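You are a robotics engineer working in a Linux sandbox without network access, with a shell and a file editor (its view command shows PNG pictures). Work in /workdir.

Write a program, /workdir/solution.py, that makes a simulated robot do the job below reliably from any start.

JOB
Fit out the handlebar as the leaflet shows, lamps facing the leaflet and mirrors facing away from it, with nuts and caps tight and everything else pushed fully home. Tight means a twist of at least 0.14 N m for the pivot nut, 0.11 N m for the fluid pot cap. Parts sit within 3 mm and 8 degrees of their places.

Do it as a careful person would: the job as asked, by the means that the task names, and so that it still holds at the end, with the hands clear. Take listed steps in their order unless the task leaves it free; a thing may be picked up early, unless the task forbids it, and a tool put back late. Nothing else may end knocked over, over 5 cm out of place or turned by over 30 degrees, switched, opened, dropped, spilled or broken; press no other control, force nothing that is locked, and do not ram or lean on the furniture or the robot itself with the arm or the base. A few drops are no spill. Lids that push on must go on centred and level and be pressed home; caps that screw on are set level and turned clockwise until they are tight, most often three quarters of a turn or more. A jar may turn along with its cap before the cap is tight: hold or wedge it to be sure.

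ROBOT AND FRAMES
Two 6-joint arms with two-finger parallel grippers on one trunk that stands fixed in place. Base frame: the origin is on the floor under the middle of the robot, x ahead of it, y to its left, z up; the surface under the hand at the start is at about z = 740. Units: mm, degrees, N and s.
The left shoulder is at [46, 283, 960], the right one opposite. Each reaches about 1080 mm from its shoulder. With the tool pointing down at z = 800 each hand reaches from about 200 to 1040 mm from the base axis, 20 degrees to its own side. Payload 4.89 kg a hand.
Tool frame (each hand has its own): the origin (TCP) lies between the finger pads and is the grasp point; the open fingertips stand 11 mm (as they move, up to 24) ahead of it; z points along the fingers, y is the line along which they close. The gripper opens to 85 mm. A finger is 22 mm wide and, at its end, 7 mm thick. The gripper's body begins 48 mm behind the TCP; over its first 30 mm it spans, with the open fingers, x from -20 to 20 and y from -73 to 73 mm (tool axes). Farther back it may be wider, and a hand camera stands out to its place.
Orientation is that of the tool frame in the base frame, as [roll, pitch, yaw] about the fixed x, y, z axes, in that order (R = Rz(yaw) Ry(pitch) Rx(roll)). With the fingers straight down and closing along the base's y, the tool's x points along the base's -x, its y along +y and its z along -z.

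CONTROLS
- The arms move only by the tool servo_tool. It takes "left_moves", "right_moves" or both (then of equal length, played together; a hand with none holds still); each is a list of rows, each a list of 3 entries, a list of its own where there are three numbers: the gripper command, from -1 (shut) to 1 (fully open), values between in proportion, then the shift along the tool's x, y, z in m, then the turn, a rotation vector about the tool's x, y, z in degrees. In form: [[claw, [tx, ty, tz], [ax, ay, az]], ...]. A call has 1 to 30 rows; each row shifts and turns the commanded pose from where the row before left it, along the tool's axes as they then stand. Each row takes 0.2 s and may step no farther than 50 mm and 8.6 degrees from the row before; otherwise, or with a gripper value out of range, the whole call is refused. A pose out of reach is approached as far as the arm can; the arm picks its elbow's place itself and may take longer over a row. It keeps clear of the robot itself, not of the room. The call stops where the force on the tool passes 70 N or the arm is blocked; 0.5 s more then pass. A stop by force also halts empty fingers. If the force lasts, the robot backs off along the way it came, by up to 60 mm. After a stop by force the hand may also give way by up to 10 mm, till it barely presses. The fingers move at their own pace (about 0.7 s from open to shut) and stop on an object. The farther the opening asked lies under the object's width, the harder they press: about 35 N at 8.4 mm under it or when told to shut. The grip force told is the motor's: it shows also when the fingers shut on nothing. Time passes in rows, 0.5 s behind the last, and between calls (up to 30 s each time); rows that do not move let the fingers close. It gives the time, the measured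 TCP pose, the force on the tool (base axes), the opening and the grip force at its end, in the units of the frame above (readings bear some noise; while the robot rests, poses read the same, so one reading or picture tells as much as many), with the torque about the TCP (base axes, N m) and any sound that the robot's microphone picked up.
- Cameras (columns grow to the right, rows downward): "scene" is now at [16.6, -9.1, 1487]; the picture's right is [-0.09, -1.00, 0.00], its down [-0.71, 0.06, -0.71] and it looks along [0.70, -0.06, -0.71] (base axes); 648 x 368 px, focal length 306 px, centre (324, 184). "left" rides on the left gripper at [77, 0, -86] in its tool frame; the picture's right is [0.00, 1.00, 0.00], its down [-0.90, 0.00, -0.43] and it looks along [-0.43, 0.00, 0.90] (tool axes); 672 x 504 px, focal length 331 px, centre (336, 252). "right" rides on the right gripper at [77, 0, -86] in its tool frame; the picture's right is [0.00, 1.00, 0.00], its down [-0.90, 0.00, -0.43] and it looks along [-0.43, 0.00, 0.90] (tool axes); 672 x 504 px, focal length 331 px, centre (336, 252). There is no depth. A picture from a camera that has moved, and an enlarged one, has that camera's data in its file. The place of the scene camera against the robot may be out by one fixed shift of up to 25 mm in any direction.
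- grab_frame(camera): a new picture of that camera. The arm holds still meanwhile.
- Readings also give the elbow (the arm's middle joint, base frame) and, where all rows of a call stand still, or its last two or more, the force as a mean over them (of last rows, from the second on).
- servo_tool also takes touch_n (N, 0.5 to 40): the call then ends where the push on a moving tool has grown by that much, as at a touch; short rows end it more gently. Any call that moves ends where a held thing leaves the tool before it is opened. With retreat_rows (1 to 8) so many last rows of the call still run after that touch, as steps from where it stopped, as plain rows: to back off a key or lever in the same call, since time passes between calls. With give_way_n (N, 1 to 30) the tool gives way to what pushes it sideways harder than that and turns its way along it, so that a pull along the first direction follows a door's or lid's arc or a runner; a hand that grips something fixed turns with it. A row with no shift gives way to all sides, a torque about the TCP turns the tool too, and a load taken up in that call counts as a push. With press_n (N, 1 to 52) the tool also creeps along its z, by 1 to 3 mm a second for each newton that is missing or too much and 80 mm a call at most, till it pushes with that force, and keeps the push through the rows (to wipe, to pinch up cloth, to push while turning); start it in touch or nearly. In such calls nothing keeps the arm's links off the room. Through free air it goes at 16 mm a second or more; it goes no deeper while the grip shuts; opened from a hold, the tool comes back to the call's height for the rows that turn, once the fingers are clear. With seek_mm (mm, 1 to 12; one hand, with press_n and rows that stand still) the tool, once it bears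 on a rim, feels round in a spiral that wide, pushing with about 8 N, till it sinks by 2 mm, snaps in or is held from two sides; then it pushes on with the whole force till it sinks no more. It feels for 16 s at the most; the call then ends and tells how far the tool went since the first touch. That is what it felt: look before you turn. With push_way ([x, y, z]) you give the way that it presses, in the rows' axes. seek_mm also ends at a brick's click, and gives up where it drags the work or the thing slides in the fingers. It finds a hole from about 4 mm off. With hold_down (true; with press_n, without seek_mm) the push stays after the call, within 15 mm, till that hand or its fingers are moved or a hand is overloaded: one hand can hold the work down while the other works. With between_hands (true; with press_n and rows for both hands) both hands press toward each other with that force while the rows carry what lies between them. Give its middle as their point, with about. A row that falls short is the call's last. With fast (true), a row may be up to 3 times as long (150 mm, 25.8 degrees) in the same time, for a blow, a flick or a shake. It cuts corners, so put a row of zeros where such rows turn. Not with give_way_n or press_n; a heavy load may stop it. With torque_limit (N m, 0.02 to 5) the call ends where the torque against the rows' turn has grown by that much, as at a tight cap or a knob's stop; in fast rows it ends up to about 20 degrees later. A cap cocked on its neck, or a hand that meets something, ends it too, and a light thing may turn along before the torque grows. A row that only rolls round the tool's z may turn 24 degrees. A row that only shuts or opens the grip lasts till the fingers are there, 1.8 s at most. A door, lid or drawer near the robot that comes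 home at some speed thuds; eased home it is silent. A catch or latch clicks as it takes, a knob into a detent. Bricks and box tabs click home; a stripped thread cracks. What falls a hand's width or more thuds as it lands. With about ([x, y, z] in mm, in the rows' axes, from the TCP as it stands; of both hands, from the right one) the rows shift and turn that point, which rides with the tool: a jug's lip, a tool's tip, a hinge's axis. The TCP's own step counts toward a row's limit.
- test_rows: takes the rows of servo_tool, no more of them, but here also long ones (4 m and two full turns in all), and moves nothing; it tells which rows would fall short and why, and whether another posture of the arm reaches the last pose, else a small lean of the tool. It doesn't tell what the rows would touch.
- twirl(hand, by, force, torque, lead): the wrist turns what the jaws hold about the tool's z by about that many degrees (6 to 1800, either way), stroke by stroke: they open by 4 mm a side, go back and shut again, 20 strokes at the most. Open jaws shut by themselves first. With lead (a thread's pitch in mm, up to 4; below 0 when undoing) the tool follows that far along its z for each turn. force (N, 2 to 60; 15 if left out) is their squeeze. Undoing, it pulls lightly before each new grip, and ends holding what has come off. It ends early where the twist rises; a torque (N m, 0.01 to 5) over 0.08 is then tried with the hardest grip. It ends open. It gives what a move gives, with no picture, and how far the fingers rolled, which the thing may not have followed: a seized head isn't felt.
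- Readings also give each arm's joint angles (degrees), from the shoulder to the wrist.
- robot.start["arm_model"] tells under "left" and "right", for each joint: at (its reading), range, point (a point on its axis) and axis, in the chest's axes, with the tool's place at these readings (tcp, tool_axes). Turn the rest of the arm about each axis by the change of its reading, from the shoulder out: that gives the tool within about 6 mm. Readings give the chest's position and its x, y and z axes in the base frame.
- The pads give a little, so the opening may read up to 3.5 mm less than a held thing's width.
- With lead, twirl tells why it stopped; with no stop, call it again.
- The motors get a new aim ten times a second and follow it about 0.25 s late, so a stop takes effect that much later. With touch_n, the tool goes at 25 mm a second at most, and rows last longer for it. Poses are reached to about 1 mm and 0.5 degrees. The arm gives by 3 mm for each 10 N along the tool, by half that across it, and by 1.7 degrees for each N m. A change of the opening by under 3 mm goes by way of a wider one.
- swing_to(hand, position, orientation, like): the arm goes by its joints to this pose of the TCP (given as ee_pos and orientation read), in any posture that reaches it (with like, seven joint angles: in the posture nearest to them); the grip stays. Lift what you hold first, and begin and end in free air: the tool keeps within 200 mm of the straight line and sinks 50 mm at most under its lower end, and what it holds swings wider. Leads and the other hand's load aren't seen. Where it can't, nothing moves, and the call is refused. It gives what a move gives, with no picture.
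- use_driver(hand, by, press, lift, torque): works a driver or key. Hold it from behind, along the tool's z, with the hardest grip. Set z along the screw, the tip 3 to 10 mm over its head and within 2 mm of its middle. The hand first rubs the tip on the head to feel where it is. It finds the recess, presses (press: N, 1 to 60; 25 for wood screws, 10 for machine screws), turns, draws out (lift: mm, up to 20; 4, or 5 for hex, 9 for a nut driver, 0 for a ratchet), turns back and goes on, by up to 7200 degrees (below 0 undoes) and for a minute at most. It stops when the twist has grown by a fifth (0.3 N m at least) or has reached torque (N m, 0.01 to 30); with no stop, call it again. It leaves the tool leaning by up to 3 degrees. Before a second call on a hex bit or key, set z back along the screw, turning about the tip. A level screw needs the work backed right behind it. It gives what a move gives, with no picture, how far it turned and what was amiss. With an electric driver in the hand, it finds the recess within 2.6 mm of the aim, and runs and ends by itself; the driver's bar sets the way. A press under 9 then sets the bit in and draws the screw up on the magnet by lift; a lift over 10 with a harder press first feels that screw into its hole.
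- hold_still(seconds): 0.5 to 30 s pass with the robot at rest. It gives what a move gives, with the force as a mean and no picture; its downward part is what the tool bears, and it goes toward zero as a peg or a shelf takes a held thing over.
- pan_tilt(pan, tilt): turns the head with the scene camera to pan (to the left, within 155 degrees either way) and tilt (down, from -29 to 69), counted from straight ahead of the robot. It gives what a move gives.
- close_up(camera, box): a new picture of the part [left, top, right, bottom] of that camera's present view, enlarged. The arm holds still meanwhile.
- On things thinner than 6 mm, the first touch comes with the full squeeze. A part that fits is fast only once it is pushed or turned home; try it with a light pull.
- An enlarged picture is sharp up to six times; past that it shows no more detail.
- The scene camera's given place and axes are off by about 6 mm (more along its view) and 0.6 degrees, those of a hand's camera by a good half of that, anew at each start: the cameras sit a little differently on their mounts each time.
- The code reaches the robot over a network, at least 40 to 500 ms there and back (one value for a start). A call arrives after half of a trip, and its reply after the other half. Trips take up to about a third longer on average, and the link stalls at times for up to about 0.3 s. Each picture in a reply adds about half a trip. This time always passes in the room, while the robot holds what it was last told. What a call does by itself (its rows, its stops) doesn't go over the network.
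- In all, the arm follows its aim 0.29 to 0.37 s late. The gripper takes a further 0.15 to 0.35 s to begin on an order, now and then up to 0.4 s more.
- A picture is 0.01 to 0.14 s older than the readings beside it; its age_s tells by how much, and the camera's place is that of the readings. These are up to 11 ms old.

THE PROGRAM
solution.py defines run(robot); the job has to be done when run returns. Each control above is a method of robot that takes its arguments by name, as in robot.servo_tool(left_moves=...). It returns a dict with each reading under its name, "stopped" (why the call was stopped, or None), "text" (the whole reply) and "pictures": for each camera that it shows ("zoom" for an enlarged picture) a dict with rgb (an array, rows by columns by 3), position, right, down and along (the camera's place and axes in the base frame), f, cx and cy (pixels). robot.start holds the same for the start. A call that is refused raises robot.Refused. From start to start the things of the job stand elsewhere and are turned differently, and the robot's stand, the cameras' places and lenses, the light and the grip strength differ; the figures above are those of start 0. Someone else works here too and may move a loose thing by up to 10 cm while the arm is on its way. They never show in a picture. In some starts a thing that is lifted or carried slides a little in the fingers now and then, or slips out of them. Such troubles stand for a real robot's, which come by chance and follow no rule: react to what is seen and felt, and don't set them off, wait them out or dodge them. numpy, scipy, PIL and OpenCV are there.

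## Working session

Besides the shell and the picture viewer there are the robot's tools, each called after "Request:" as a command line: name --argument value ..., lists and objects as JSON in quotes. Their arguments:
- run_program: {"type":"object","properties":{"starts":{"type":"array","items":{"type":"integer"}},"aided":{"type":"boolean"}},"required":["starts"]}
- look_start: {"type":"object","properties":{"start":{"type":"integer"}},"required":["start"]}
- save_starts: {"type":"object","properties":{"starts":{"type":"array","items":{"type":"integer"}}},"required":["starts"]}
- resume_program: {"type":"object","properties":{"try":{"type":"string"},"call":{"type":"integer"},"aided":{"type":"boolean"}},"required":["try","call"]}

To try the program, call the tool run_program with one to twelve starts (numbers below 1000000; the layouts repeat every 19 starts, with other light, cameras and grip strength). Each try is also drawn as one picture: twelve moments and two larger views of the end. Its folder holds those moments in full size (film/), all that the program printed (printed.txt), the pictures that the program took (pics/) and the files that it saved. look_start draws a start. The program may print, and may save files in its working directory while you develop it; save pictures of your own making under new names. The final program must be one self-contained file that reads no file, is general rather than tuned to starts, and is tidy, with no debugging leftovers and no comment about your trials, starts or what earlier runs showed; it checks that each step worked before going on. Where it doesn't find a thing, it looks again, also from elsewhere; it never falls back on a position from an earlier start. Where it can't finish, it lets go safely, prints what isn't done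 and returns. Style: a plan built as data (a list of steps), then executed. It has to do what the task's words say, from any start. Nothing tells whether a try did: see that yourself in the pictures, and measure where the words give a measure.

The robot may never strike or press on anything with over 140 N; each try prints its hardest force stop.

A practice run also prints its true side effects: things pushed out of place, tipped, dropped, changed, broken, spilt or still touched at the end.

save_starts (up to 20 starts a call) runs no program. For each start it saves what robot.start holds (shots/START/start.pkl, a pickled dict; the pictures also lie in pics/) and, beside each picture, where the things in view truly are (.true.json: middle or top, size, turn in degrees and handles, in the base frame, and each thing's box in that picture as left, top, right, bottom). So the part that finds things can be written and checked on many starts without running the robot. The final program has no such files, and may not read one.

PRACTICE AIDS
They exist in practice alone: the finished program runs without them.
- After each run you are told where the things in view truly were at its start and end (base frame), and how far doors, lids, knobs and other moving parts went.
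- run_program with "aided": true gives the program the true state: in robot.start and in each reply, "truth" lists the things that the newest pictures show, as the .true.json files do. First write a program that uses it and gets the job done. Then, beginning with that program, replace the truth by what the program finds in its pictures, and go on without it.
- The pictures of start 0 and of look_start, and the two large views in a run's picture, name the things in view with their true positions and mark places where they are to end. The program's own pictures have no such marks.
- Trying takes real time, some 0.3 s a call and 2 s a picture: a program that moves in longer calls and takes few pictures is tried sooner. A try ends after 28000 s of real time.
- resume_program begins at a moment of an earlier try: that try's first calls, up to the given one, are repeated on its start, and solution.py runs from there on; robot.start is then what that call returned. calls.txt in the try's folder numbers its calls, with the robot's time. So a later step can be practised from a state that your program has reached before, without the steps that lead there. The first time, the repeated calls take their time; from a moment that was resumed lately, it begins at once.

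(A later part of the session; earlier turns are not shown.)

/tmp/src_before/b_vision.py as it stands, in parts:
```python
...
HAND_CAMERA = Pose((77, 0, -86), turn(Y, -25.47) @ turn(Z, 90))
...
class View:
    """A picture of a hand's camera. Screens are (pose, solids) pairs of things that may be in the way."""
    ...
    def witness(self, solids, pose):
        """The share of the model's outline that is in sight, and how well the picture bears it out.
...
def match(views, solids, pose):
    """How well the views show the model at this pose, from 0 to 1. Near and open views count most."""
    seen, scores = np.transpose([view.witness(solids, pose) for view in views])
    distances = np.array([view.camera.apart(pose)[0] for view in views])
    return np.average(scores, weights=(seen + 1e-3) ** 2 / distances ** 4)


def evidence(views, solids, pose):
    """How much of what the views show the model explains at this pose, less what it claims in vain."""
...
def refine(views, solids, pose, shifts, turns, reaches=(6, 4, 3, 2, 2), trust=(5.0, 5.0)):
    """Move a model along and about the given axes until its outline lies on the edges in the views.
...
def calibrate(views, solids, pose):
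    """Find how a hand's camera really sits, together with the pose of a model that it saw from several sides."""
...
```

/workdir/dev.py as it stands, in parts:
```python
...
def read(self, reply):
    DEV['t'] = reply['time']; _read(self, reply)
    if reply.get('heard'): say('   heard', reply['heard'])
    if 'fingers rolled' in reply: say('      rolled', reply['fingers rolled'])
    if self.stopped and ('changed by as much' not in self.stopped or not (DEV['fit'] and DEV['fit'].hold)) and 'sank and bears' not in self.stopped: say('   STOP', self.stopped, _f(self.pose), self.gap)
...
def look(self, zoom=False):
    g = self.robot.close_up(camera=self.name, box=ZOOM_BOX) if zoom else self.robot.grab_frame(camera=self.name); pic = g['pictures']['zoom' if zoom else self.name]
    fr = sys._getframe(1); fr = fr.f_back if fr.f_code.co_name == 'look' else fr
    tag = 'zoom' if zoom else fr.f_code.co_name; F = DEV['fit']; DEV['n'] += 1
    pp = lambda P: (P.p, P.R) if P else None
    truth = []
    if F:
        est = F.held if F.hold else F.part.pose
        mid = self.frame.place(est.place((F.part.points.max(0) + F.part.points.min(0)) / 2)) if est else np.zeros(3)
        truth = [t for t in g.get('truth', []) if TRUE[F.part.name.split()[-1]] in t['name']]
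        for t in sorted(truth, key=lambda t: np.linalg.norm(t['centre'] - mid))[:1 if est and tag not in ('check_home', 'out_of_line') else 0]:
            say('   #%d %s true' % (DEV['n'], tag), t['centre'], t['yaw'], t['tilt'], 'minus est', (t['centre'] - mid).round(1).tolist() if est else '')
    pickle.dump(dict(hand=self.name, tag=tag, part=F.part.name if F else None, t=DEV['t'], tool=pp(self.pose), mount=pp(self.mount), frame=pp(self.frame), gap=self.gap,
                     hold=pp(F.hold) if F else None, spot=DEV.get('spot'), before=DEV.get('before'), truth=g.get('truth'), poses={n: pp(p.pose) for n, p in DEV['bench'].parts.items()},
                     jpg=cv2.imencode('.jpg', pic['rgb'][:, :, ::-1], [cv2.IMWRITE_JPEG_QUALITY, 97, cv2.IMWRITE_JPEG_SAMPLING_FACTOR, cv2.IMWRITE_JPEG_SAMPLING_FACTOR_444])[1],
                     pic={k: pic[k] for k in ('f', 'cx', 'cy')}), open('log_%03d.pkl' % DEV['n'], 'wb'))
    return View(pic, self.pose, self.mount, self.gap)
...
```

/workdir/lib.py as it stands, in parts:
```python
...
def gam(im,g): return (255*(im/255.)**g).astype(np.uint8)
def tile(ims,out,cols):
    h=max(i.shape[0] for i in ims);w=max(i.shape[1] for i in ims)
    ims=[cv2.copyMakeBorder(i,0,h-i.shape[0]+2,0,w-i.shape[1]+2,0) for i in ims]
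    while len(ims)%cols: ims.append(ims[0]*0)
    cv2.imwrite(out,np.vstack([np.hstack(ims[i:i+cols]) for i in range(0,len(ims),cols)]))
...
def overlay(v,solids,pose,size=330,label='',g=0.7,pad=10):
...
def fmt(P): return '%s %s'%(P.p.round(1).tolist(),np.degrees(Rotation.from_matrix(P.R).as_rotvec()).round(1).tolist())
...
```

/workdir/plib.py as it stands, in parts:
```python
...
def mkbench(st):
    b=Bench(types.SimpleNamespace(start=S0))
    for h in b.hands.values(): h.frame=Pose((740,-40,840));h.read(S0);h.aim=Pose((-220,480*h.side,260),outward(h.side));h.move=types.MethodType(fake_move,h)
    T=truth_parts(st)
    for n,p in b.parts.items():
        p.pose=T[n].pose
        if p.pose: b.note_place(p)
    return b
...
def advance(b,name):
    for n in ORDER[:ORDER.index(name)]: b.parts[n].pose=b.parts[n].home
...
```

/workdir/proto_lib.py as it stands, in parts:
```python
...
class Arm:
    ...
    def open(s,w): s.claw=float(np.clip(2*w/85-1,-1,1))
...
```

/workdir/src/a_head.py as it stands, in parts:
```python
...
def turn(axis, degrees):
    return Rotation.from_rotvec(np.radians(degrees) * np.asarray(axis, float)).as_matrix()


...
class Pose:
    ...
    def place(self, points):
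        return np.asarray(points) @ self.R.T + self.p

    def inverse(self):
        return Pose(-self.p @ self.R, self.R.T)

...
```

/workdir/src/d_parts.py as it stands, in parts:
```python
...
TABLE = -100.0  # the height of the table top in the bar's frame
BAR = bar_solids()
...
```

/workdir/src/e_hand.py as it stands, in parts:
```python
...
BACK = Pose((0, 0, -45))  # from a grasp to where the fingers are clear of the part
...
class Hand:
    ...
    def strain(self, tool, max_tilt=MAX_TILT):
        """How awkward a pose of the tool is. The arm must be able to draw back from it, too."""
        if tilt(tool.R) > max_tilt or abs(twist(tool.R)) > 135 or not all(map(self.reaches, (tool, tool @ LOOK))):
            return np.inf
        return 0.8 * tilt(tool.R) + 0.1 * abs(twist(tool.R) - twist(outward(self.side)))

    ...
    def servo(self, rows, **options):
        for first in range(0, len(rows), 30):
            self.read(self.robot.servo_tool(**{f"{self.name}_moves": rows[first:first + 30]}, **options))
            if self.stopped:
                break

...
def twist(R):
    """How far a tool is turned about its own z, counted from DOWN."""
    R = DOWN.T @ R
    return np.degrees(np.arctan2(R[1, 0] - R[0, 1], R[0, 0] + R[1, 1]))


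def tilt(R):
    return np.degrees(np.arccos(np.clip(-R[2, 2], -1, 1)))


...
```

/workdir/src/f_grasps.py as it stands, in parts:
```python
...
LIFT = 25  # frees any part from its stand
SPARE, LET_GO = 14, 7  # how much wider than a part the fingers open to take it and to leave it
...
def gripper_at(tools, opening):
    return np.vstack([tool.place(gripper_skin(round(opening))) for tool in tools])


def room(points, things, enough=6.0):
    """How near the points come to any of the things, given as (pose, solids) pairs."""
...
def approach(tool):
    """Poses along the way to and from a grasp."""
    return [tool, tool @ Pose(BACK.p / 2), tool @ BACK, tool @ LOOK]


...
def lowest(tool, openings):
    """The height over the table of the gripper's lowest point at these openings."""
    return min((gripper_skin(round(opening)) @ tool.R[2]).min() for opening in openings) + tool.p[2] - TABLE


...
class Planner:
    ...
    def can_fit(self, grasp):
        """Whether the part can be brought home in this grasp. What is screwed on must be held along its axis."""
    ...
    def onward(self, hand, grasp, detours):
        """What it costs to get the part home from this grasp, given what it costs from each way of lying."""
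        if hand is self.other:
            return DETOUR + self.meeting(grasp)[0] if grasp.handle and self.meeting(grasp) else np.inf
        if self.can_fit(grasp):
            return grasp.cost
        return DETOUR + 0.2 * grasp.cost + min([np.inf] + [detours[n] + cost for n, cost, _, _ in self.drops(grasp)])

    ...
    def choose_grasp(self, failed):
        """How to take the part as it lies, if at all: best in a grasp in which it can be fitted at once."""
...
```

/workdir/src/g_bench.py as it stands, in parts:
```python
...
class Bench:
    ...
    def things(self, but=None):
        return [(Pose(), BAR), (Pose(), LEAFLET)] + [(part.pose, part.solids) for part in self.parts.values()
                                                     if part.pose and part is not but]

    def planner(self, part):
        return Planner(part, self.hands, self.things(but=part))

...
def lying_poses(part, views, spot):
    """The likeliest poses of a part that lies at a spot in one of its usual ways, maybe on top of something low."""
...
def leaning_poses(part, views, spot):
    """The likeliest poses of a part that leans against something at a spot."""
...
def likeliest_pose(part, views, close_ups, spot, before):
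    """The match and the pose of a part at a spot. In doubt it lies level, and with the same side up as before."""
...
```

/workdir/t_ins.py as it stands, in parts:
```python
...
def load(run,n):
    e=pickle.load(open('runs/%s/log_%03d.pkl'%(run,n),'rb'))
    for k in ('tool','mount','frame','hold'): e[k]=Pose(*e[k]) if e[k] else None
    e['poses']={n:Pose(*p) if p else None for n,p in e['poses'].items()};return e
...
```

```bash
cd /workdir; ls runs/030_start200/pics/*.png | tail -42 | xargs -n1 basename | tr '\n' ' '; echo; ls runs/030_start205/pics/*.png | tail -42 | xargs -n1 basename| tr '\n' ' '; echo; cat runs/030_start200/pics/004_left.json; cat lib.py; cat plib.py; cat t_rand.py
```

```text
586_zoom.png 588_right.png 589_zoom.png 591_right.png 592_zoom.png 595_right.png 596_zoom.png 598_right.png 599_zoom.png 601_right.png 602_zoom.png 604_right.png 606_right.png 607_zoom.png 609_right.png 610_zoom.png 612_right.png 613_zoom.png 615_right.png 617_right.png 618_zoom.png 620_right.png 621_zoom.png 623_right.png 624_zoom.png 627_right.png 629_right.png 631_right.png 633_right.png 634_zoom.png 636_right.png 637_zoom.png 639_right.png 640_zoom.png 642_right.png 645_right.png 647_right.png 648_zoom.png 650_right.png 651_zoom.png 653_right.png 654_zoom.png 
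225_right.png 232_right.png 234_right.png 236_right.png 238_right.png 239_zoom.png 241_right.png 242_zoom.png 244_right.png 245_zoom.png 248_right.png 250_right.png 252_right.png 254_right.png 255_zoom.png 257_right.png 258_zoom.png 260_right.png 261_zoom.png 265_left.png 269_left.png 272_left.png 295_left.png 298_left.png 301_right.png 303_right.png 305_right.png 307_right.png 308_zoom.png 310_right.png 311_zoom.png 313_right.png 314_zoom.png 317_right.png 319_right.png 321_right.png 323_right.png 324_zoom.png 326_right.png 327_zoom.png 329_right.png 330_zoom.png 
{"position": [568.9, 0.7, 1196.5], "right": [-0.003, 1.0, -0.0009], "down": [0.9384, 0.0031, 0.3455], "along": [0.3455, 0.0002, -0.9384], "f": 331.4, "cx": 336.0, "cy": 252.0, "age_s": 0.12}import glob,pickle
exec(''.join(open(f).read() for f in sorted(glob.glob('/workdir/src/*.py'))))
def loadlog(d): return [pickle.load(open(f,'rb')) for f in sorted(glob.glob(d+'/log_*.pkl'))]
def gam(im,g): return (255*(im/255.)**g).astype(np.uint8)
def tile(ims,out,cols):
    h=max(i.shape[0] for i in ims);w=max(i.shape[1] for i in ims)
    ims=[cv2.copyMakeBorder(i,0,h-i.shape[0]+2,0,w-i.shape[1]+2,0) for i in ims]
    while len(ims)%cols: ims.append(ims[0]*0)
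    cv2.imwrite(out,np.vstack([np.hstack(ims[i:i+cols]) for i in range(0,len(ims),cols)]))
def mkview(e,mount,frame=Pose()):
    v=View(e['pic'],frame.inverse()@Pose(e['p'],e['R']),mount,e.get('gap',85));v.rgb=e['pic']['rgb'];return v
def overlay(v,solids,pose,size=330,label='',g=0.7,pad=10):
    o=v.outline(solids,pose,spacing=2.5);uv=v.project(o.points)
    if len(uv)==0: return np.zeros((size,size,3),np.uint8)
    c=(uv.max(0)+uv.min(0))/2;h=(uv.max(0)-uv.min(0)).max()/2+pad;s=size/2/h
    M=np.array([[s,0,size/2-.5-s*(c[0]-.5)],[0,s,size/2-.5-s*(c[1]-.5)]])
    im=cv2.warpAffine(gam(v.rgb[:,:,::-1],g),M,(size,size),flags=cv2.INTER_CUBIC)
    for q in uv[::max(1,int(1.6/s))]:
        q=(q-c)*s+size/2;x,y=int(q[0]),int(q[1])
        if 0<=x<size and 0<=y<size: im[y:y+1+(size>400),x:x+1+(size>400)]=(0,255,0)
    cv2.putText(im,label,(3,12),0,.42,(255,0,255));return im
def fmt(P): return '%s %s'%(P.p.round(1).tolist(),np.degrees(Rotation.from_matrix(P.R).as_rotvec()).round(1).tolist())
def tune(fn,par,obs,reaches=(6,4,3,2,2),free=None,prior=3.0,verbose=True):
    """obs: list of (view,pose). fn(**par)->solids. returns tuned par"""
    par=dict(par);keys=list(free or par);x0=np.array([par[k] for k in keys],float)
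    for reach in reaches:
        S=fn(**par);SS=[fn(**{**par,k:par[k]+0.2}) for k in keys];J=[];r=[];w=[]
        for v,P in obs:
            o=v.outline(S,P)
            if len(o.points)==0: continue
            off,cl=v.edges(o,reach*max(1,v.f/600));uv=v.project(o.points);sc=v.f/np.linalg.norm(P.p-v.camera.p)
            sup=lambda s:(v.project(P.place(s.points))@o.normals.T).max(0)
            H=np.array([sup(s) for s in S]);col=np.array([list(COLOURS).index(s.colour) if s.colour else -1 for s in S])
            own=np.argmin(abs(H-(uv*o.normals).sum(1))+1e3*(col[:,None]!=o.colours),0);i=np.arange(len(own))
            Jv=[]
            for S2 in SS:
                H2=np.array([H[j] if s.points.shape==S[j].points.shape and np.allclose(s.points,S[j].points) else sup(s) for j,s in enumerate(S2)])
                Jv.append((H2-H)[own,i]/0.2)
            k=max(1,v.f/600);J.append(np.array(Jv).T/k);r.append(off/k);w.append(cl)
        J=np.vstack(J);r=np.concatenate(r);w=np.concatenate(w);x=np.array([par[k] for k in keys],float);d=np.zeros(len(keys))
        for s in (1,.5,.25,.25):
            W=w/(1+((r-J@d)/(s*reach))**2);A=J.T*W@J+np.eye(len(keys))/prior**2*3
            d=np.linalg.solve(A,J.T@(W*r)-(x-x0)/prior**2*3)
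        for k,v_ in zip(keys,x+d): par[k]=float(v_)
    if verbose: print({k:round(par[k],1) for k in keys},'med',np.median(abs(r[w>.5])).round(2),'weak',[k for k,s in zip(keys,np.sqrt(np.diag(np.linalg.inv(A)))) if s>0.4])
    return par
def loadrun(d):
    out=[]
    for f in sorted(glob.glob(d+'/log_*.pkl')):
        e=pickle.load(open(f,'rb'));e['n']=int(f[-7:-4])
        for k in ('tool','mount','frame','hold'): e[k]=Pose(*e[k]) if e[k] else None
        e['poses']={n:Pose(*p) if p else None for n,p in e['poses'].items()};out.append(e)
    return out
CAT=catalogue()
def rgb_of(e): return cv2.imdecode(e['jpg'],1)[:,:,::-1].copy()
def view_of(e,screens=True):
    rgb=rgb_of(e);v=View({**e['pic'],'rgb':rgb},e['tool'],e['mount'],e['gap']);v.rgb=rgb
    if screens: v.screens=[(Pose(),BAR)]+[(p,CAT[n].solids) for n,p in e['poses'].items() if p and n!=e['part']]
    return v
"""offline planner simulation"""
from lib import *
from t_grasp0 import truth_parts,ORDER
import time,types
S0=pickle.load(open('/workdir/shots/0/start.pkl','rb'))
def mkbench(st):
    b=Bench(types.SimpleNamespace(start=S0))
    for h in b.hands.values(): h.frame=Pose((740,-40,840));h.read(S0);h.aim=Pose((-220,480*h.side,260),outward(h.side));h.move=types.MethodType(fake_move,h)
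    T=truth_parts(st)
    for n,p in b.parts.items():
        p.pose=T[n].pose
        if p.pose: b.note_place(p)
    return b
def fake_move(h,*legs,step=45):
    for leg in legs:
        t=leg[0] if isinstance(leg,tuple) else leg
        h.aim=h.pose=t
def advance(b,name):
    for n in ORDER[:ORDER.index(name)]: b.parts[n].pose=b.parts[n].home
def simulate(b,p,log):
    """returns True if the planner gets it home"""
    for _ in range(5):
        c=b.planner(p).choose_grasp([])
        if not c: raise Trouble('no grasp')
        _,h,g,p.pose=c;b.call(h.side);tool=p.pose@g.entry;h.opening=g.width+SPARE
        log.append('%s c%d l%d t%d w%d'%(h.name[0],g.cost,g.lean,tilt(tool.R),twist(tool.R)))
        b.travel(h,tool@LOOK);h.aim=tool@BACK+LIFT*Z;h.opening=0;h.gap=g.width;hold=g.tool.inverse()
        if h.side!=p.side:
            _,P,k=b.planner(p).meeting(g);p.pose=None;b.travel(h,P@g.tool,p,hold);o=b.hands[p.side];o.opening=k.width+SPARE;b.travel(o,P@k.tool@LOOK)
            log.append('meet c%d t%d/%d w%d/%d'%(k.cost,tilt((P@g.tool).R),tilt((P@k.tool).R),twist((P@g.tool).R),twist((P@k.tool).R)))
            h.aim=P@g.tool@LOOK;h.opening=85;b.park(h.side);h,g,hold=o,k,k.tool.inverse();h.aim=P@k.tool;h.opening=0;h.gap=g.width
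        if b.planner(p).can_fit(g):
            b.travel(h,(p.home-p.way*(p.run+HOVER))@g.tool,p,hold);log.append('fit');h.aim=p.home@g.tool@LOOK;h.opening=g.width+LET_GO;p.pose=p.home;return True
        p.pose=h.aim@hold;P=b.free_place(p,g);b.travel(h,P@g.tool+LIFT*Z,p,hold);h.aim=P@g.tool@LOOK;h.opening=85
        p.pose=P-Z*(P.place(p.points)[:,2].min()-TABLE);log.append('lay %s'%P.place(p.middle)[:2].round().tolist())
    return False
from plib import *
import sys,random
mode,seed,N=sys.argv[1],int(sys.argv[2]),int(sys.argv[3]);names=sys.argv[4:] or None
rng=random.Random(seed);tot=good=0
POST=[(Pose(),[BAR[1],BAR[4]])]
for i in range(N):
    st=rng.randrange(19);b=mkbench(st)
    n=rng.choice([x for x in ORDER if (mode=='drop' or not b.parts[x].on_stand) and (not names or any(k in x for k in names))]);advance(b,n);p=b.parts[n]
    if not p.pose: continue
    for _ in range(100):
        a=rng.uniform(0,6.28);r=rng.uniform(30,100) if mode=='move' else rng.uniform(0,60);d=np.array([r*np.cos(a),r*np.sin(a),0])
        if mode=='move': P=Pose(p.pose.p+d,turn(Z,rng.uniform(-30,30))@p.pose.R);k=-1
        else:
            k=rng.randrange(len(p.rests));P=Pose(p.pose.place(p.middle)*(1,1,0)+d,turn(Z,rng.uniform(0,360)))@p.rests[k]
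        sk=P.place(p.skin)
        if room(sk,b.things(but=p),4)>3 and sk[:,0].min()>-240 and (mode=='drop' or room(sk,b.stands,2)>1): break
    else: continue
    p.pose=P;log=[];t=time.time();desc='%d st%d %s mid %s down %s'%(i,st,n,P.place(p.middle)[:2].round().tolist(),(-P.R[2]).round(1).tolist())
    try: ok=simulate(b,p,log)
    except Trouble as e: ok=False;log.append(str(e))
    tot+=1;good+=ok
    if not ok or len(log)>2 and mode=='move' or len(log)>4 or names: print('OK ' if ok else 'BAD',desc,log,'%.0fs'%(time.time()-t),flush=True)
    if not ok: pickle.dump((st,n,P.p,P.R),open('/tmp/bad_%s_%d_%d.pkl'%(mode,seed,i),'wb'))
print(good,'of',tot)
```

```bash
cd /workdir; python3 - <<'E'
from lib import *
ims=[]
for f in ['200/pics/648_zoom','200/pics/651_zoom','200/pics/654_zoom','205/pics/324_zoom','205/pics/327_zoom','205/pics/330_zoom']:
    im=cv2.imread('runs/030_start'+f+'.png');ims.append(cv2.resize(gam(im,.75),(520,390),interpolation=cv2.INTER_AREA))
tile(ims,'pics/v.png',3)
E
awk '{print $1,$2,$4}' runs/030_start203/calls.txt | awk '$1>195 && $1<330' | tr '\n' ';' | sed 's/servo_tool/s/g; s/grab_frame/PIC/g'
```

```text
196 551.0 s;197 551.2 PIC;198 552.8 s;199 554.8 s;200 572.3 s;201 574.2 s;202 575.6 s;203 619.0 twirl;204 669.7 twirl;205 719.8 twirl;206 721.6 s;207 725.7 s;208 727.2 s;209 729.3 s;210 730.8 s;211 732.5 s;212 734.2 s;213 736.7 s;214 738.2 s;215 739.9 s;216 741.9 s;217 770.2 twirl;218 772.5 s;219 772.8 PIC;220 777.5 s;221 777.7 PIC;222 782.1 s;223 787.5 s;224 787.8 PIC;225 790.7 s;226 793.4 s;227 795.1 s;228 795.3 PIC;229 798.2 s;230 803.5 s;231 803.7 PIC;232 805.3 s;233 807.2 s;234 812.4 s;235 863.2 twirl;236 915.2 twirl;237 956.7 twirl;238 958.5 s;239 962.6 s;240 964.3 s;241 966.4 s;242 967.9 s;243 969.4 s;244 971.1 s;245 973.7 s;246 975.2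 s;247 976.7 s;248 978.4 s;249 1006.0 twirl;250 1008.4 s;251 1008.6 PIC;252 1011.8 s;253 1012.0 PIC;254 1015.0 s;255 1017.9 s;256 1019.4 s;257 1019.6 PIC;258 1070.0 twirl;259 1089.3 twirl;260 1091.1 s;261 1094.8 s;262 1096.3 s;263 1098.4 s;264 1099.9 s;265 1101.6 s;266 1103.3 s;267 1105.8 s;268 1107.4 s;269 1109.1 s;270 1110.8 s;271 1141.5 twirl;272 1164.3 twirl;273 1195.0 twirl;274 1197.7 s;275 1200.1 s;276 1200.3 PIC;277 1203.2 s;278 1206.0 s;279 1207.5 s;280 1207.7 PIC;281 1266.8 twirl;282 1306.6 twirl;283 1353.0 twirl;284 1426.7 twirl;285 1495.2 twirl;286 1549.4 twirl;287 1552.2 s;288 1555.8 s;289 1556.0 PIC;290 1559.0 s;291 1561.7 s;292 1563.2 s;293 1563.5 PIC;294 1565.1 s;295 1566.4 s;296 1572.5 s;297 1624.2 twirl;298 1676.0 twirl;299 1726.1 twirl;300 1744.8 twirl;301 1746.6 s;302 1751.7 s;303 1753.3 s;304 1755.4 s;305 1756.9 s;306 1758.6 s;307 1760.1 s;308 1762.6 s;309 1764.2 s;310 1765.7 s;311 1767.6 s;312 1795.9 twirl;313 1798.2 s;314 1798.4 PIC;315 1802.0 s;316 1802.2 PIC;317 1806.3 s;318 1806.5 PIC;319 1809.4 s;320 1812.2 s;321 1814.3 s;322 1814.6 PIC;323 1817.5 s;324 1821.8 s;325 1822.0 PIC;326 1823.7 s;327 1825.5 s;328 1830.7 s;329 1884.6 twirl;
```

View /workdir/pics/v.png

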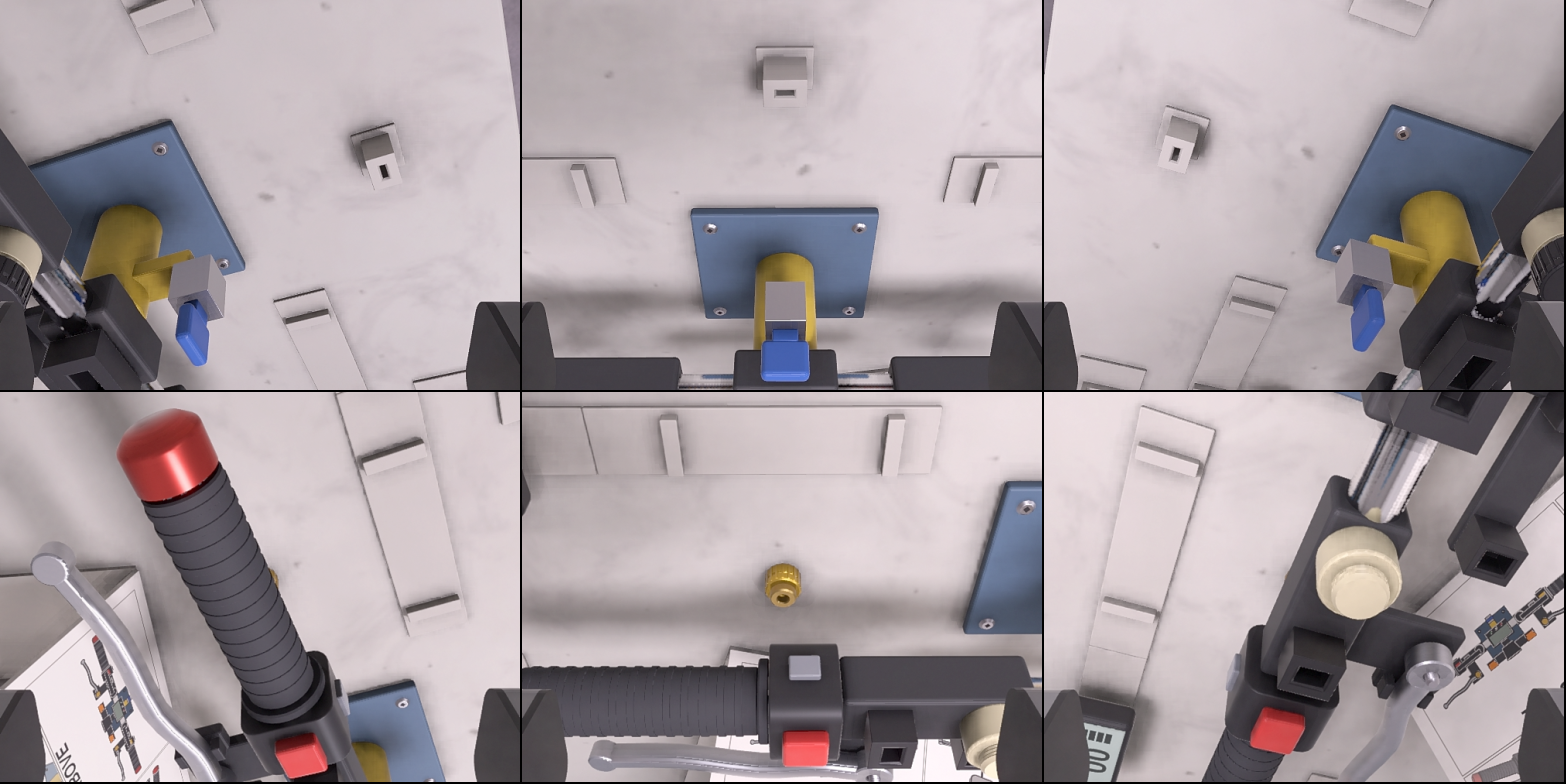

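```bash
cd /workdir; ls runs/030_start200/pics/*.png | xargs -n1 basename | sed 's/.png//' | awk -F_ '$1>270' | tr '\n' ' ' | sed 's/_right/r/g; s/_left/l/g; s/_zoom/z/g'; echo; awk '{print $1,$2,$4}' runs/030_start200/calls.txt | awk '$1>280 && $1<330' | tr '\n' ';' | sed 's/servo_tool/s/g; s/grab_frame/PIC/g'
```

```text
285l 288l 290l 294l 297l 305l 309r 313r 316r 324r 327l 332l 335l 343l 346r 350r 356r 359r 360z 362r 363z 365r 366z 368r 370r 371z 373r 374z 377r 378z 380r 382r 385r 386z 388r 389z 391r 392z 394r 395z 397r 398z 400r 401z 403r 406r 407z 409r 410z 412r 413z 415r 417r 420r 422r 423z 425r 426z 428r 429z 431r 434r 435z 437r 438z 440r 441z 443r 445r 446z 448r 449z 451r 452z 454r 457r 459r 460z 462r 463z 465r 466z 468r 470r 473r 475r 477r 481r 484r 491r 494l 499l 502l 509l 511l 515l 518l 525l 528r 530r 531z 533r 534z 536r 537z 540r 541z 543r 544z 546r 547z 549r 551r 552z 554r 555z 557r 558z 560r 563r 564z 566r 567z 569r 570z 572r 574r 576r 579r 581r 583r 585r 586z 588r 589z 591r 592z 595r 596z 598r 599z 601r 602z 604r 606r 607z 609r 610z 612r 613z 615r 617r 618z 620r 621z 623r 624z 627r 629r 631r 633r 634z 636r 637z 639r 640z 642r 645r 647r 648z 650r 651z 653r 654z 
281 1224.8 s;282 1224.9 PIC;283 1227.5 s;284 1230.2 s;285 1231.7 s;286 1231.7 PIC;287 1234.3 s;288 1238.0 s;289 1238.0 PIC;290 1239.4 s;291 1241.8 s;292 1243.1 s;293 1244.4 s;294 1245.3 s;295 1247.2 s;296 1249.3 s;297 1249.4 PIC;298 1255.3 s;299 1259.2 s;300 1259.3 PIC;301 1262.0 s;302 1264.5 s;303 1266.6 s;304 1266.7 PIC;305 1269.3 s;306 1273.2 s;307 1274.9 s;308 1277.4 s;309 1282.0 s;310 1282.0 PIC;311 1315.7 s;312 1315.8 PIC;313 1316.0 close_up;314 1319.8 s;315 1319.8 PIC;316 1320.0 close_up;317 1323.8 s;318 1323.9 PIC;319 1324.0 close_up;320 1345.1 s;321 1345.2 PIC;322 1378.9 s;323 1379.0 PIC;324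 1379.1 close_up;325 1382.9 s;326 1383.0 PIC;327 1383.2 close_up;328 1387.0 s;329 1387.0 PIC;
```

```bash
cd /workdir; python3 - <<'E'
from lib import *
ims=[]
for f in ['356_right','360_zoom','363_zoom','366_zoom','371_zoom','374_zoom']:
    im=cv2.imread('runs/030_start200/pics/'+f+'.png');ims.append(cv2.resize(gam(im,.75),(520,390),interpolation=cv2.INTER_AREA))
tile(ims,'pics/v.png',3)
E
cat t_ins.py; cat drops.py | head -60
```

```text
"""replay inspections from logs"""
from lib import *
import sys,time
TR={'pod':'switch pod','grip':'ribbed grip','weight':'weight','lever':'lever','nut':'nut','cap':'cap','key':'key','display':'display','indicator':'indicator','headlamp':'headl','mirror':'mirror'}
def load(run,n):
    e=pickle.load(open('runs/%s/log_%03d.pkl'%(run,n),'rb'))
    for k in ('tool','mount','frame','hold'): e[k]=Pose(*e[k]) if e[k] else None
    e['poses']={n:Pose(*p) if p else None for n,p in e['poses'].items()};return e
for a in sys.argv[1:]:
    run,n=a.split(':');n=int(n);L={k:load(run,k) for k in range(n-5,n+1)};e=L[n]
    E=[x for x in L.values() if np.array_equal(x['spot'],e['spot']) and x['tag'] in('zoom','tour')];p=CAT[e['part']]
    V=[view_of(x) for x in E if x['tag']!='zoom'];C=[view_of(x) for x in E if x['tag']=='zoom'];t=time.time()
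    if not V or not C: continue
    r=likeliest_pose(p,V,C,e['spot'],Pose(*e['before']))[1];W=e['frame'].place(e['spot'])
    T=[t for x in E for t in x['truth'] if TR[p.name.split()[-1]] in t['name'] and np.linalg.norm(W-t['centre'])<80]
    tr=min(T or [None],key=lambda t:t and np.linalg.norm(W-t['centre']))
    s='%s %s '%(a[1:].replace('_start','/'),p.name)
    if r:
        mid=e['frame'].place(r.place((p.points.max(0)+p.points.min(0))/2))
        s+='d%s m%.2f e%d '%((-r.R[2]).round(2).tolist(),match(V,p.solids,r),evidence(C,p.solids,r))+('err %s tilt %d'%((tr['centre']-mid).round().astype(int).tolist(),tr['tilt']) if tr else 'FALSE?')
    else: s+='None '+('MISSED %s %d'%(tr['centre'],tr['tilt']) if tr else '')
    if r or tr: print(s.replace('-0.0,','0,').replace('0.0,','0,').replace('-0.0]','0]'),flush=True)

# ---- practice: let go of parts as they are lifted, so that the recovery can be tried
import random, os
def short_screw(self):
    self.part.pose, self.hold = self.held, None
    self.hand.twirl(200, self.part.thread)
Fitting.screw_on = short_screw
Fitting.out_of_line = lambda s, l: 0
_check_home = Fitting.check_home
Fitting.check_home = lambda F, fast: None if F.part.thread else _check_home(F, fast)
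_move = Hand.move
def move(hand, *legs, step=45):
    F = DEV['fit']
    if F and F.hold and F.part.name in DEV['drop'] and hand.opening == 0:
        DEV['drop'].remove(F.part.name)
        rows, aim = [], hand.aim
        for leg in legs:
            t, length = leg if isinstance(leg, tuple) else (leg, step)
            rows += hand.rows(aim, t, length); aim = t
        k = RNG.randrange(4, len(rows) + 1); rows += [hand.row(), hand.row(), hand.row()]
        for r in rows[k:]: r[0] = min(1.0, 2 * (hand.gap + 10) / 85 - 1)
        hand.servo(rows); hand.aim = hand.pose
        say('   DROPPED in row', k, 'of', len(rows) - 3); hand.gap = 0
        raise Trouble('dropped')
    return _move(hand, *legs, step=step)
Hand.move = move
def claim(order):
    for i in order:
        try: os.mkdir('/tmp/claim_%s_%d' % (TAG, i)); return GROUPS[i]
        except FileExistsError: pass
    return GROUPS[order[-1]]
def run(robot):
    global RNG
    RNG = random.Random(str(robot.start['left_ee_pos']) + str(robot.start['left_force']))
    bench = Bench(robot); out = []; DEV['drop'] = []
    bench.survey(1); bench.survey(-1)
    group = claim([0] if bench.parts['right lever'].lost else list(range(1, len(GROUPS))) + [0])
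    DEV['drop'] = [n for n in group if not n.startswith('=')]; print('GROUP', group)
    for name in group:
        name = name.strip('=')
        try: fit(bench, name); out.append(f'{name} ok')
        except (Trouble, robot.Refused) as t:
            print('FAILED', name, t); out.append(name + ' FAILED')
    for side in bench.hands:
        with suppress(Trouble): bench.park(side)
    print('\n' * 3 + ' ' * 2500); print(out)
```

View /workdir/pics/v.png

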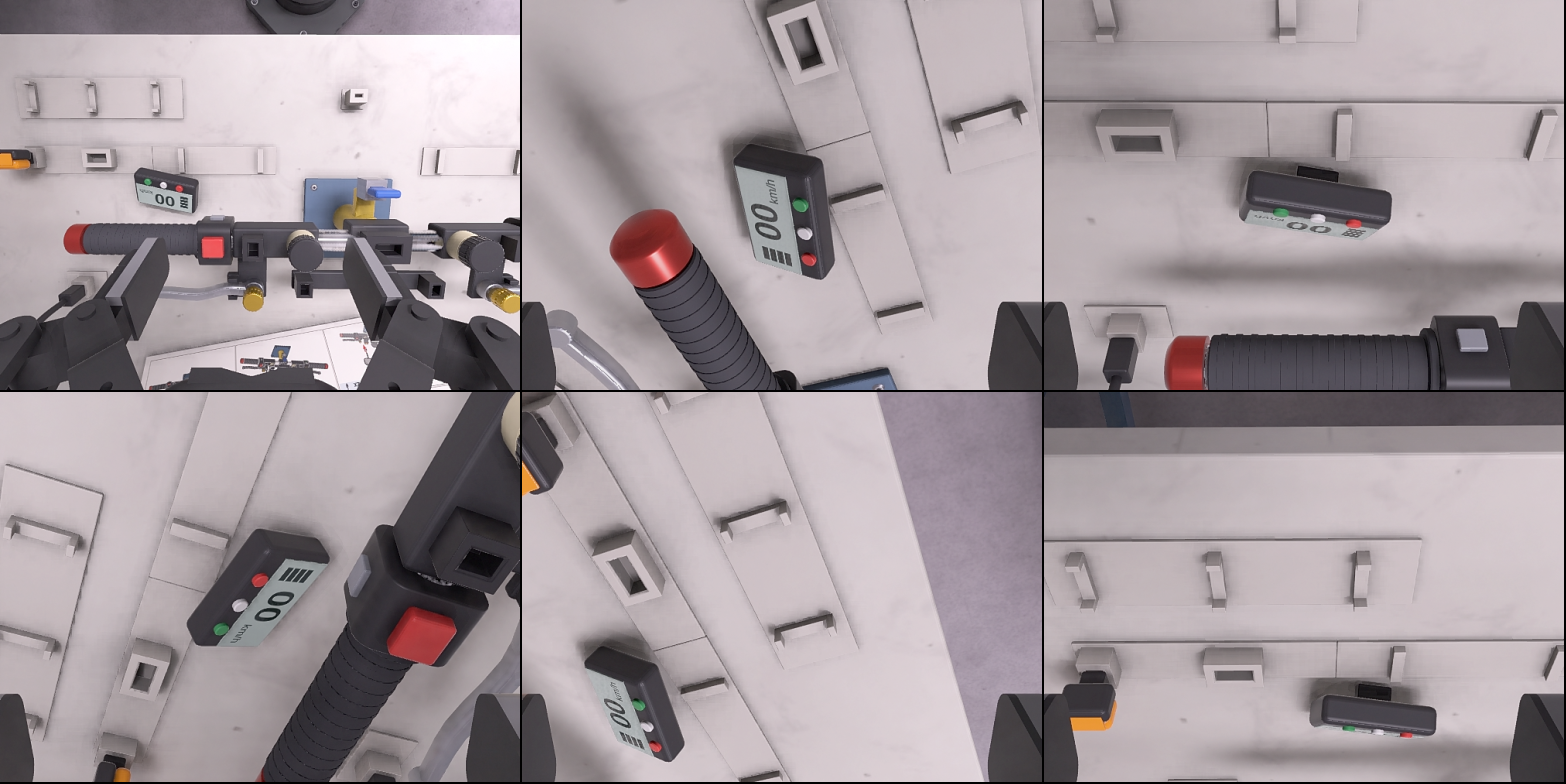

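```bash
cd /workdir; cat >> lib.py <<'E'
import json
from PIL import Image
FRAME=Pose((740,-40,840))
def pic_view(run,name,gap=85):
    j=json.load(open('runs/%s/pics/%s.json'%(run,name)));rgb=np.array(Image.open('runs/%s/pics/%s.png'%(run,name)).convert('RGB'))
    R=Rotation.from_matrix(np.array([j['right'],j['down'],j['along']]).T).as_matrix()
    v=View({**j,'rgb':rgb},FRAME.inverse()@Pose(j['position'],R)@HAND_CAMERA.inverse(),HAND_CAMERA,gap);v.rgb=rgb;return v
E
cat > t_200.py <<'E'
from plib import *
b=mkbench(10);advance(b,'display');p=b.parts['display']
for n in ('key','left cap','right cap'): b.parts[n].pose=b.parts[n].home
cal=[pic_view('030_start200',n) for n in sorted(f[-13:-4] for f in glob.glob('runs/030_start200/pics/0[0-3]*_right.png'))[1:5]]
mount,bar=calibrate(cal,BAR,Pose());print(fmt(bar))
V=[pic_view('030_start200',n) for n in ('359_right','362_right','365_right')];C=[pic_view('030_start200',n) for n in ('360_zoom','363_zoom','366_zoom')]
for v in V+C: v.mount=mount;v.tool=bar.inverse()@v.tool;v.screens=b.things(but=p)
m,P=likeliest_pose(p,V,C,np.array([-45,-225,-85.]),p.pose);print(m,fmt(P),P.place(p.middle),-P.R[2])
pickle.dump((P.p,P.R),open('/tmp/p200.pkl','wb'))
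tile([overlay(v,p.solids,P,400) for v in C],'pics/v.png',3)
p.pose=P;pl=b.planner(p);print(pl.detours,[(-r.R[2]).round(2).tolist() for r in p.rests])
for g in p.grasps:
    t=P@g.tool
    if tilt(t.R)<75 and g.width>60:
        path=approach(t)+[t+LIFT*Z,t@BACK+LIFT*Z];o=g.width+SPARE
        r=room(gripper_at(path,o),pl.things)
        if r>0: print(g.cost,'tilt %d tw %d low %.1f room %.1f self %.1f'%(tilt(t.R),twist(t.R),lowest(t,(g.width,o)),r,room(gripper_at(path[:3],o),[(P,p.solids)],2)),pl.can_fit(g),pl.onward(pl.hand,g,pl.detours),pl.hand.strain(t))
E
timeout 500 python3 t_200.py; grep -n ORDER t_grasp0.py | head -3
```

```text
[0.6, -0.5, -0.1] [0.0, 0.0, 0.1]
0.6231528117548178 [-28.5, -247.1, -59.5] [-170.2, 18.2, 46.2] [ -39.12067539 -244.93225472  -78.37020595] [ 0.50486967 -0.00797799  0.86315872]
[np.float64(448.0), 40.0, 40.0, 0.0, 70.0, np.float64(350.0)] [[0.0, -0.0, 1.0], [0.58, -0.0, -0.81], [-0.58, -0.0, -0.81], [-0.0, -0.0, -1.0], [1.0, -0.0, -0.0], [-1.0, -0.0, -0.0]]
255.0 tilt 14 tw -167 low 14.4 room 0.3 self 2.0 False 466.0 inf
205.0 tilt 14 tw 12 low 12.0 room 0.6 self 2.0 False 456.0 21.948434462751752
237.0 tilt 14 tw 12 low 15.8 room 1.1 self 2.0 False 462.4 21.948434462751752
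285.0 tilt 14 tw 12 low 14.4 room 6.0 self 2.0 False 472.0 21.948434462751752
160.0 tilt 29 tw -168 low 9.8 room 6.0 self 2.0 False 432.0 inf
192.0 tilt 29 tw -168 low 13.3 room 6.0 self 2.0 False 438.4 inf
240.0 tilt 29 tw -168 low 18.9 room 3.9 self 2.0 False 448.0 inf
240.0 tilt 29 tw -168 low 9.5 room 6.0 self 2.0 False 448.0 inf
190.0 tilt 29 tw 11 low 9.8 room 6.0 self 2.0 False 438.0 33.939202446957076
222.0 tilt 29 tw 11 low 13.3 room 6.0 self 2.0 False 444.4 33.939202446957076
270.0 tilt 29 tw 11 low 9.5 room 6.0 self 2.0 False 454.0 33.939202446957076
270.0 tilt 29 tw 11 low 18.9 room 3.8 self 2.0 False 454.0 33.939202446957076
145.0 tilt 44 tw -168 low 8.4 room 6.0 self 2.0 False 414.0 inf
177.0 tilt 44 tw -168 low 11.3 room 6.0 self 2.0 False 420.4 inf
225.0 tilt 44 tw -168 low 18.7 room 6.0 self 2.0 False 430.0 inf
225.0 tilt 44 tw -168 low 5.3 room 6.0 self 2.0 False 430.0 inf
175.0 tilt 44 tw 11 low 5.6 room 6.0 self 2.0 False 420.0 45.93144486589408
207.0 tilt 44 tw 11 low 8.5 room 6.0 self 2.0 False 426.4 45.93144486589408
255.0 tilt 44 tw 11 low 2.5 room 6.0 self 2.0 False 436.0 45.93144486589408
255.0 tilt 44 tw 11 low 15.9 room 6.0 self 2.0 False 436.0 45.93144486589408
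130.0 tilt 59 tw -168 low 7.9 room 6.0 self 2.0 False 396.0 inf
162.0 tilt 59 tw -168 low 10.0 room 6.0 self 2.0 False 402.4 inf
210.0 tilt 59 tw -168 low 18.7 room 6.0 self 2.0 False 412.0 inf
210.0 tilt 59 tw -168 low 2.3 room 6.0 self 2.0 False 412.0 inf
160.0 tilt 59 tw 11 low -26.9 room 6.0 self 2.0 False 402.0 57.923386437521685
192.0 tilt 59 tw 11 low -24.9 room 6.0 self 2.0 False 408.4 57.923386437521685
240.0 tilt 59 tw 11 low -32.6 room 6.0 self 2.0 False 418.0 57.923386437521685
240.0 tilt 59 tw 11 low -16.2 room 6.0 self 2.0 False 418.0 57.923386437521685
115.0 tilt 74 tw -168 low -6.6 room 6.0 self 2.0 False 402.2559358771523 inf
147.0 tilt 74 tw -168 low -5.6 room 6.0 self 2.0 False 408.6559358771523 inf
195.0 tilt 74 tw -168 low 3.8 room 6.0 self 2.0 False 418.2559358771523 inf
195.0 tilt 74 tw -168 low -14.5 room 6.0 self 2.0 False 418.2559358771523 inf
145.0 tilt 74 tw 11 low -56.2 room 6.0 self 2.0 False 408.2559358771523 inf
177.0 tilt 74 tw 11 low -55.2 room 6.0 self 2.0 False 414.6559358771523 inf
225.0 tilt 74 tw 11 low -64.1 room 6.0 self 2.0 False 424.2559358771523 inf
225.0 tilt 74 tw 11 low -45.7 room 6.0 self 2.0 False 424.2559358771523 inf
19:ORDER=['right switch pod','left switch pod','left grip','right grip','right weight','left weight','left lever','right lever','right nut','left nut','left cap','right cap','key','display','right indicator','left indicator','headlamp','left mirror','right mirror']
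```

View /workdir/pics/v.png

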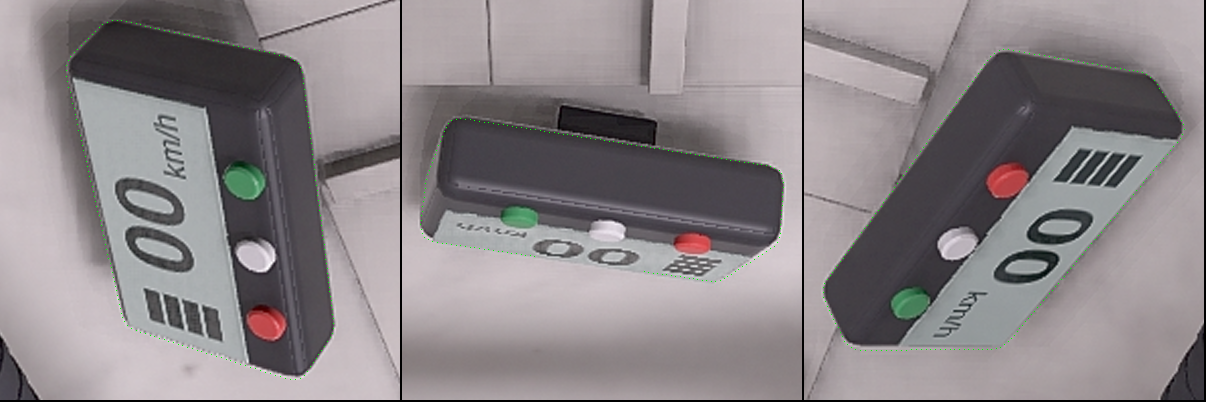

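```bash
cd /workdir; cat > t_200b.py <<'E'
exec(open('t_200.py').read().split("m,P=likeliest")[0])
P=Pose(*pickle.load(open('/tmp/p200.pkl','rb')));c=Pose((0,0,22));spot=np.array([-45,-225,-85.])
def show(Q,tag): print(tag,(-Q.R[2]).round(2),Q.place(p.middle).round(1),'m %.2f'%match(V,p.solids,Q),[np.round(v.witness(p.solids,Q),2).tolist() for v in V],'e %.0f'%evidence(C,p.solids,Q),'low %.1f'%(Q.place(p.points)[:,2].min()-TABLE))
ims=[]
for ax in (X,Y,Z):
    Q=refine(C,p.solids,P@c@Pose(R=turn(ax,180))@c.inverse(),np.eye(3),np.eye(3),(5,3,2),(5,10));show(Q,ax)
    if ax is X or ax is Y: ims+=[overlay(v,p.solids,Q,400) for v in C]
    if -Q.R[2,0]>0 and Q.R[2,2]>0: T=Q
show(P,'found');tile(ims,'pics/v.png',3)
for Q in lying_poses(p,V,spot): show(Q,'lying')
for Q in leaning_poses(p,V,spot): show(Q,'lean')
p.pose=T;pickle.dump((T.p,T.R),open('/tmp/t200.pkl','wb'));ch=b.planner(p).choose_grasp([]);print(ch and (ch[0],ch[2].width,ch[2].cost))
p.pose=P;ch=b.planner(p).choose_grasp([]);print(ch and (ch[0],ch[2].width,ch[2].cost))
E
timeout 500 python3 t_200b.py
```

```text
[0.6, -0.5, -0.1] [0.0, 0.0, 0.1]
[1. 0. 0.] [ 0.51  0.01 -0.86] [ -39.5 -244.8  -78.9] m 0.48 [[1.0, 0.61], [1.0, 0.33], [1.0, 0.5]] e 39 low -0.2
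[0. 1. 0.] [-0.51 -0.01 -0.86] [ -39.7 -244.8  -78.7] m 0.42 [[1.0, 0.41], [1.0, 0.39], [1.0, 0.45]] e -6 low -0.2
[0. 0. 1.] [-0.5   0.01  0.87] [ -39.4 -244.8  -78.3] m 0.44 [[1.0, 0.63], [1.0, 0.31], [1.0, 0.37]] e -2 low 1.9
found [ 0.5  -0.01  0.86] [ -39.1 -244.9  -78.4] m 0.62 [[1.0, 0.63], [1.0, 0.59], [1.0, 0.65]] e 50 low 1.7
lying [ 0.58 -0.   -0.81] [ -39.9 -244.7  -80.8] m 0.52 [[1.0, 0.6], [1.0, 0.48], [1.0, 0.48]] e -44 low -1.3
lying [-0.58 -0.   -0.81] [ -40.3 -244.6  -80.4] m 0.47 [[1.0, 0.41], [1.0, 0.51], [1.0, 0.48]] e -26 low -1.1
lying [ 0. -0.  1.] [ -35.8 -248.2  -89.4] m 0.37 [[1.0, 0.45], [1.0, 0.43], [1.0, 0.25]] e -164 low 0.2
lying [ 0. -0.  1.] [ -36.2 -248.2  -89.4] m 0.32 [[1.0, 0.47], [1.0, 0.24], [1.0, 0.26]] e -190 low 0.2
lying [ 1. -0. -0.] [ -40.3 -251.4  -78.4] m 0.31 [[1.0, 0.59], [1.0, 0.21], [1.0, 0.13]] e -188 low -2.6
lying [-1. -0. -0.] [ -41.1 -251.9  -77.4] m 0.31 [[1.0, 0.55], [1.0, 0.23], [1.0, 0.13]] e -227 low -2.0
lying [-0. -0. -1.] [ -41.9 -258.1  -77.4] m 0.27 [[1.0, 0.53], [1.0, 0.23], [1.0, 0.04]] e -235 low 0.9
lying [ 1. -0. -0.] [ -65.2 -244.5  -77.4] m 0.26 [[1.0, 0.12], [1.0, 0.46], [1.0, 0.15]] e -203 low -1.6
lean [ 0.57 -0.02  0.82] [ -39.6 -245.   -79.8] m 0.66 [[1.0, 0.64], [1.0, 0.59], [1.0, 0.75]] e 32 low -1.2
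lean [ 0.52  0.02 -0.86] [ -39.6 -245.   -78.9] m 0.49 [[1.0, 0.64], [1.0, 0.33], [1.0, 0.5]] e 36 low -0.3
lean [ 0.56 -0.    0.83] [ -45.5 -245.9  -79.6] m 0.46 [[1.0, 0.37], [1.0, 0.66], [1.0, 0.37]] e -113 low -0.2
lean [ 0.85  0.02 -0.52] [ -54.3 -245.9  -76.6] m 0.46 [[1.0, 0.18], [1.0, 0.87], [1.0, 0.23]] e -139 low -1.5
lean [-0.5   0.    0.87] [ -39.3 -244.8  -78.4] m 0.44 [[1.0, 0.62], [1.0, 0.31], [1.0, 0.38]] e -4 low 1.9
(np.float64(133.42982642175144), 79, 100.0)
(np.float64(465.9314448658941), 79, 175.0)
```

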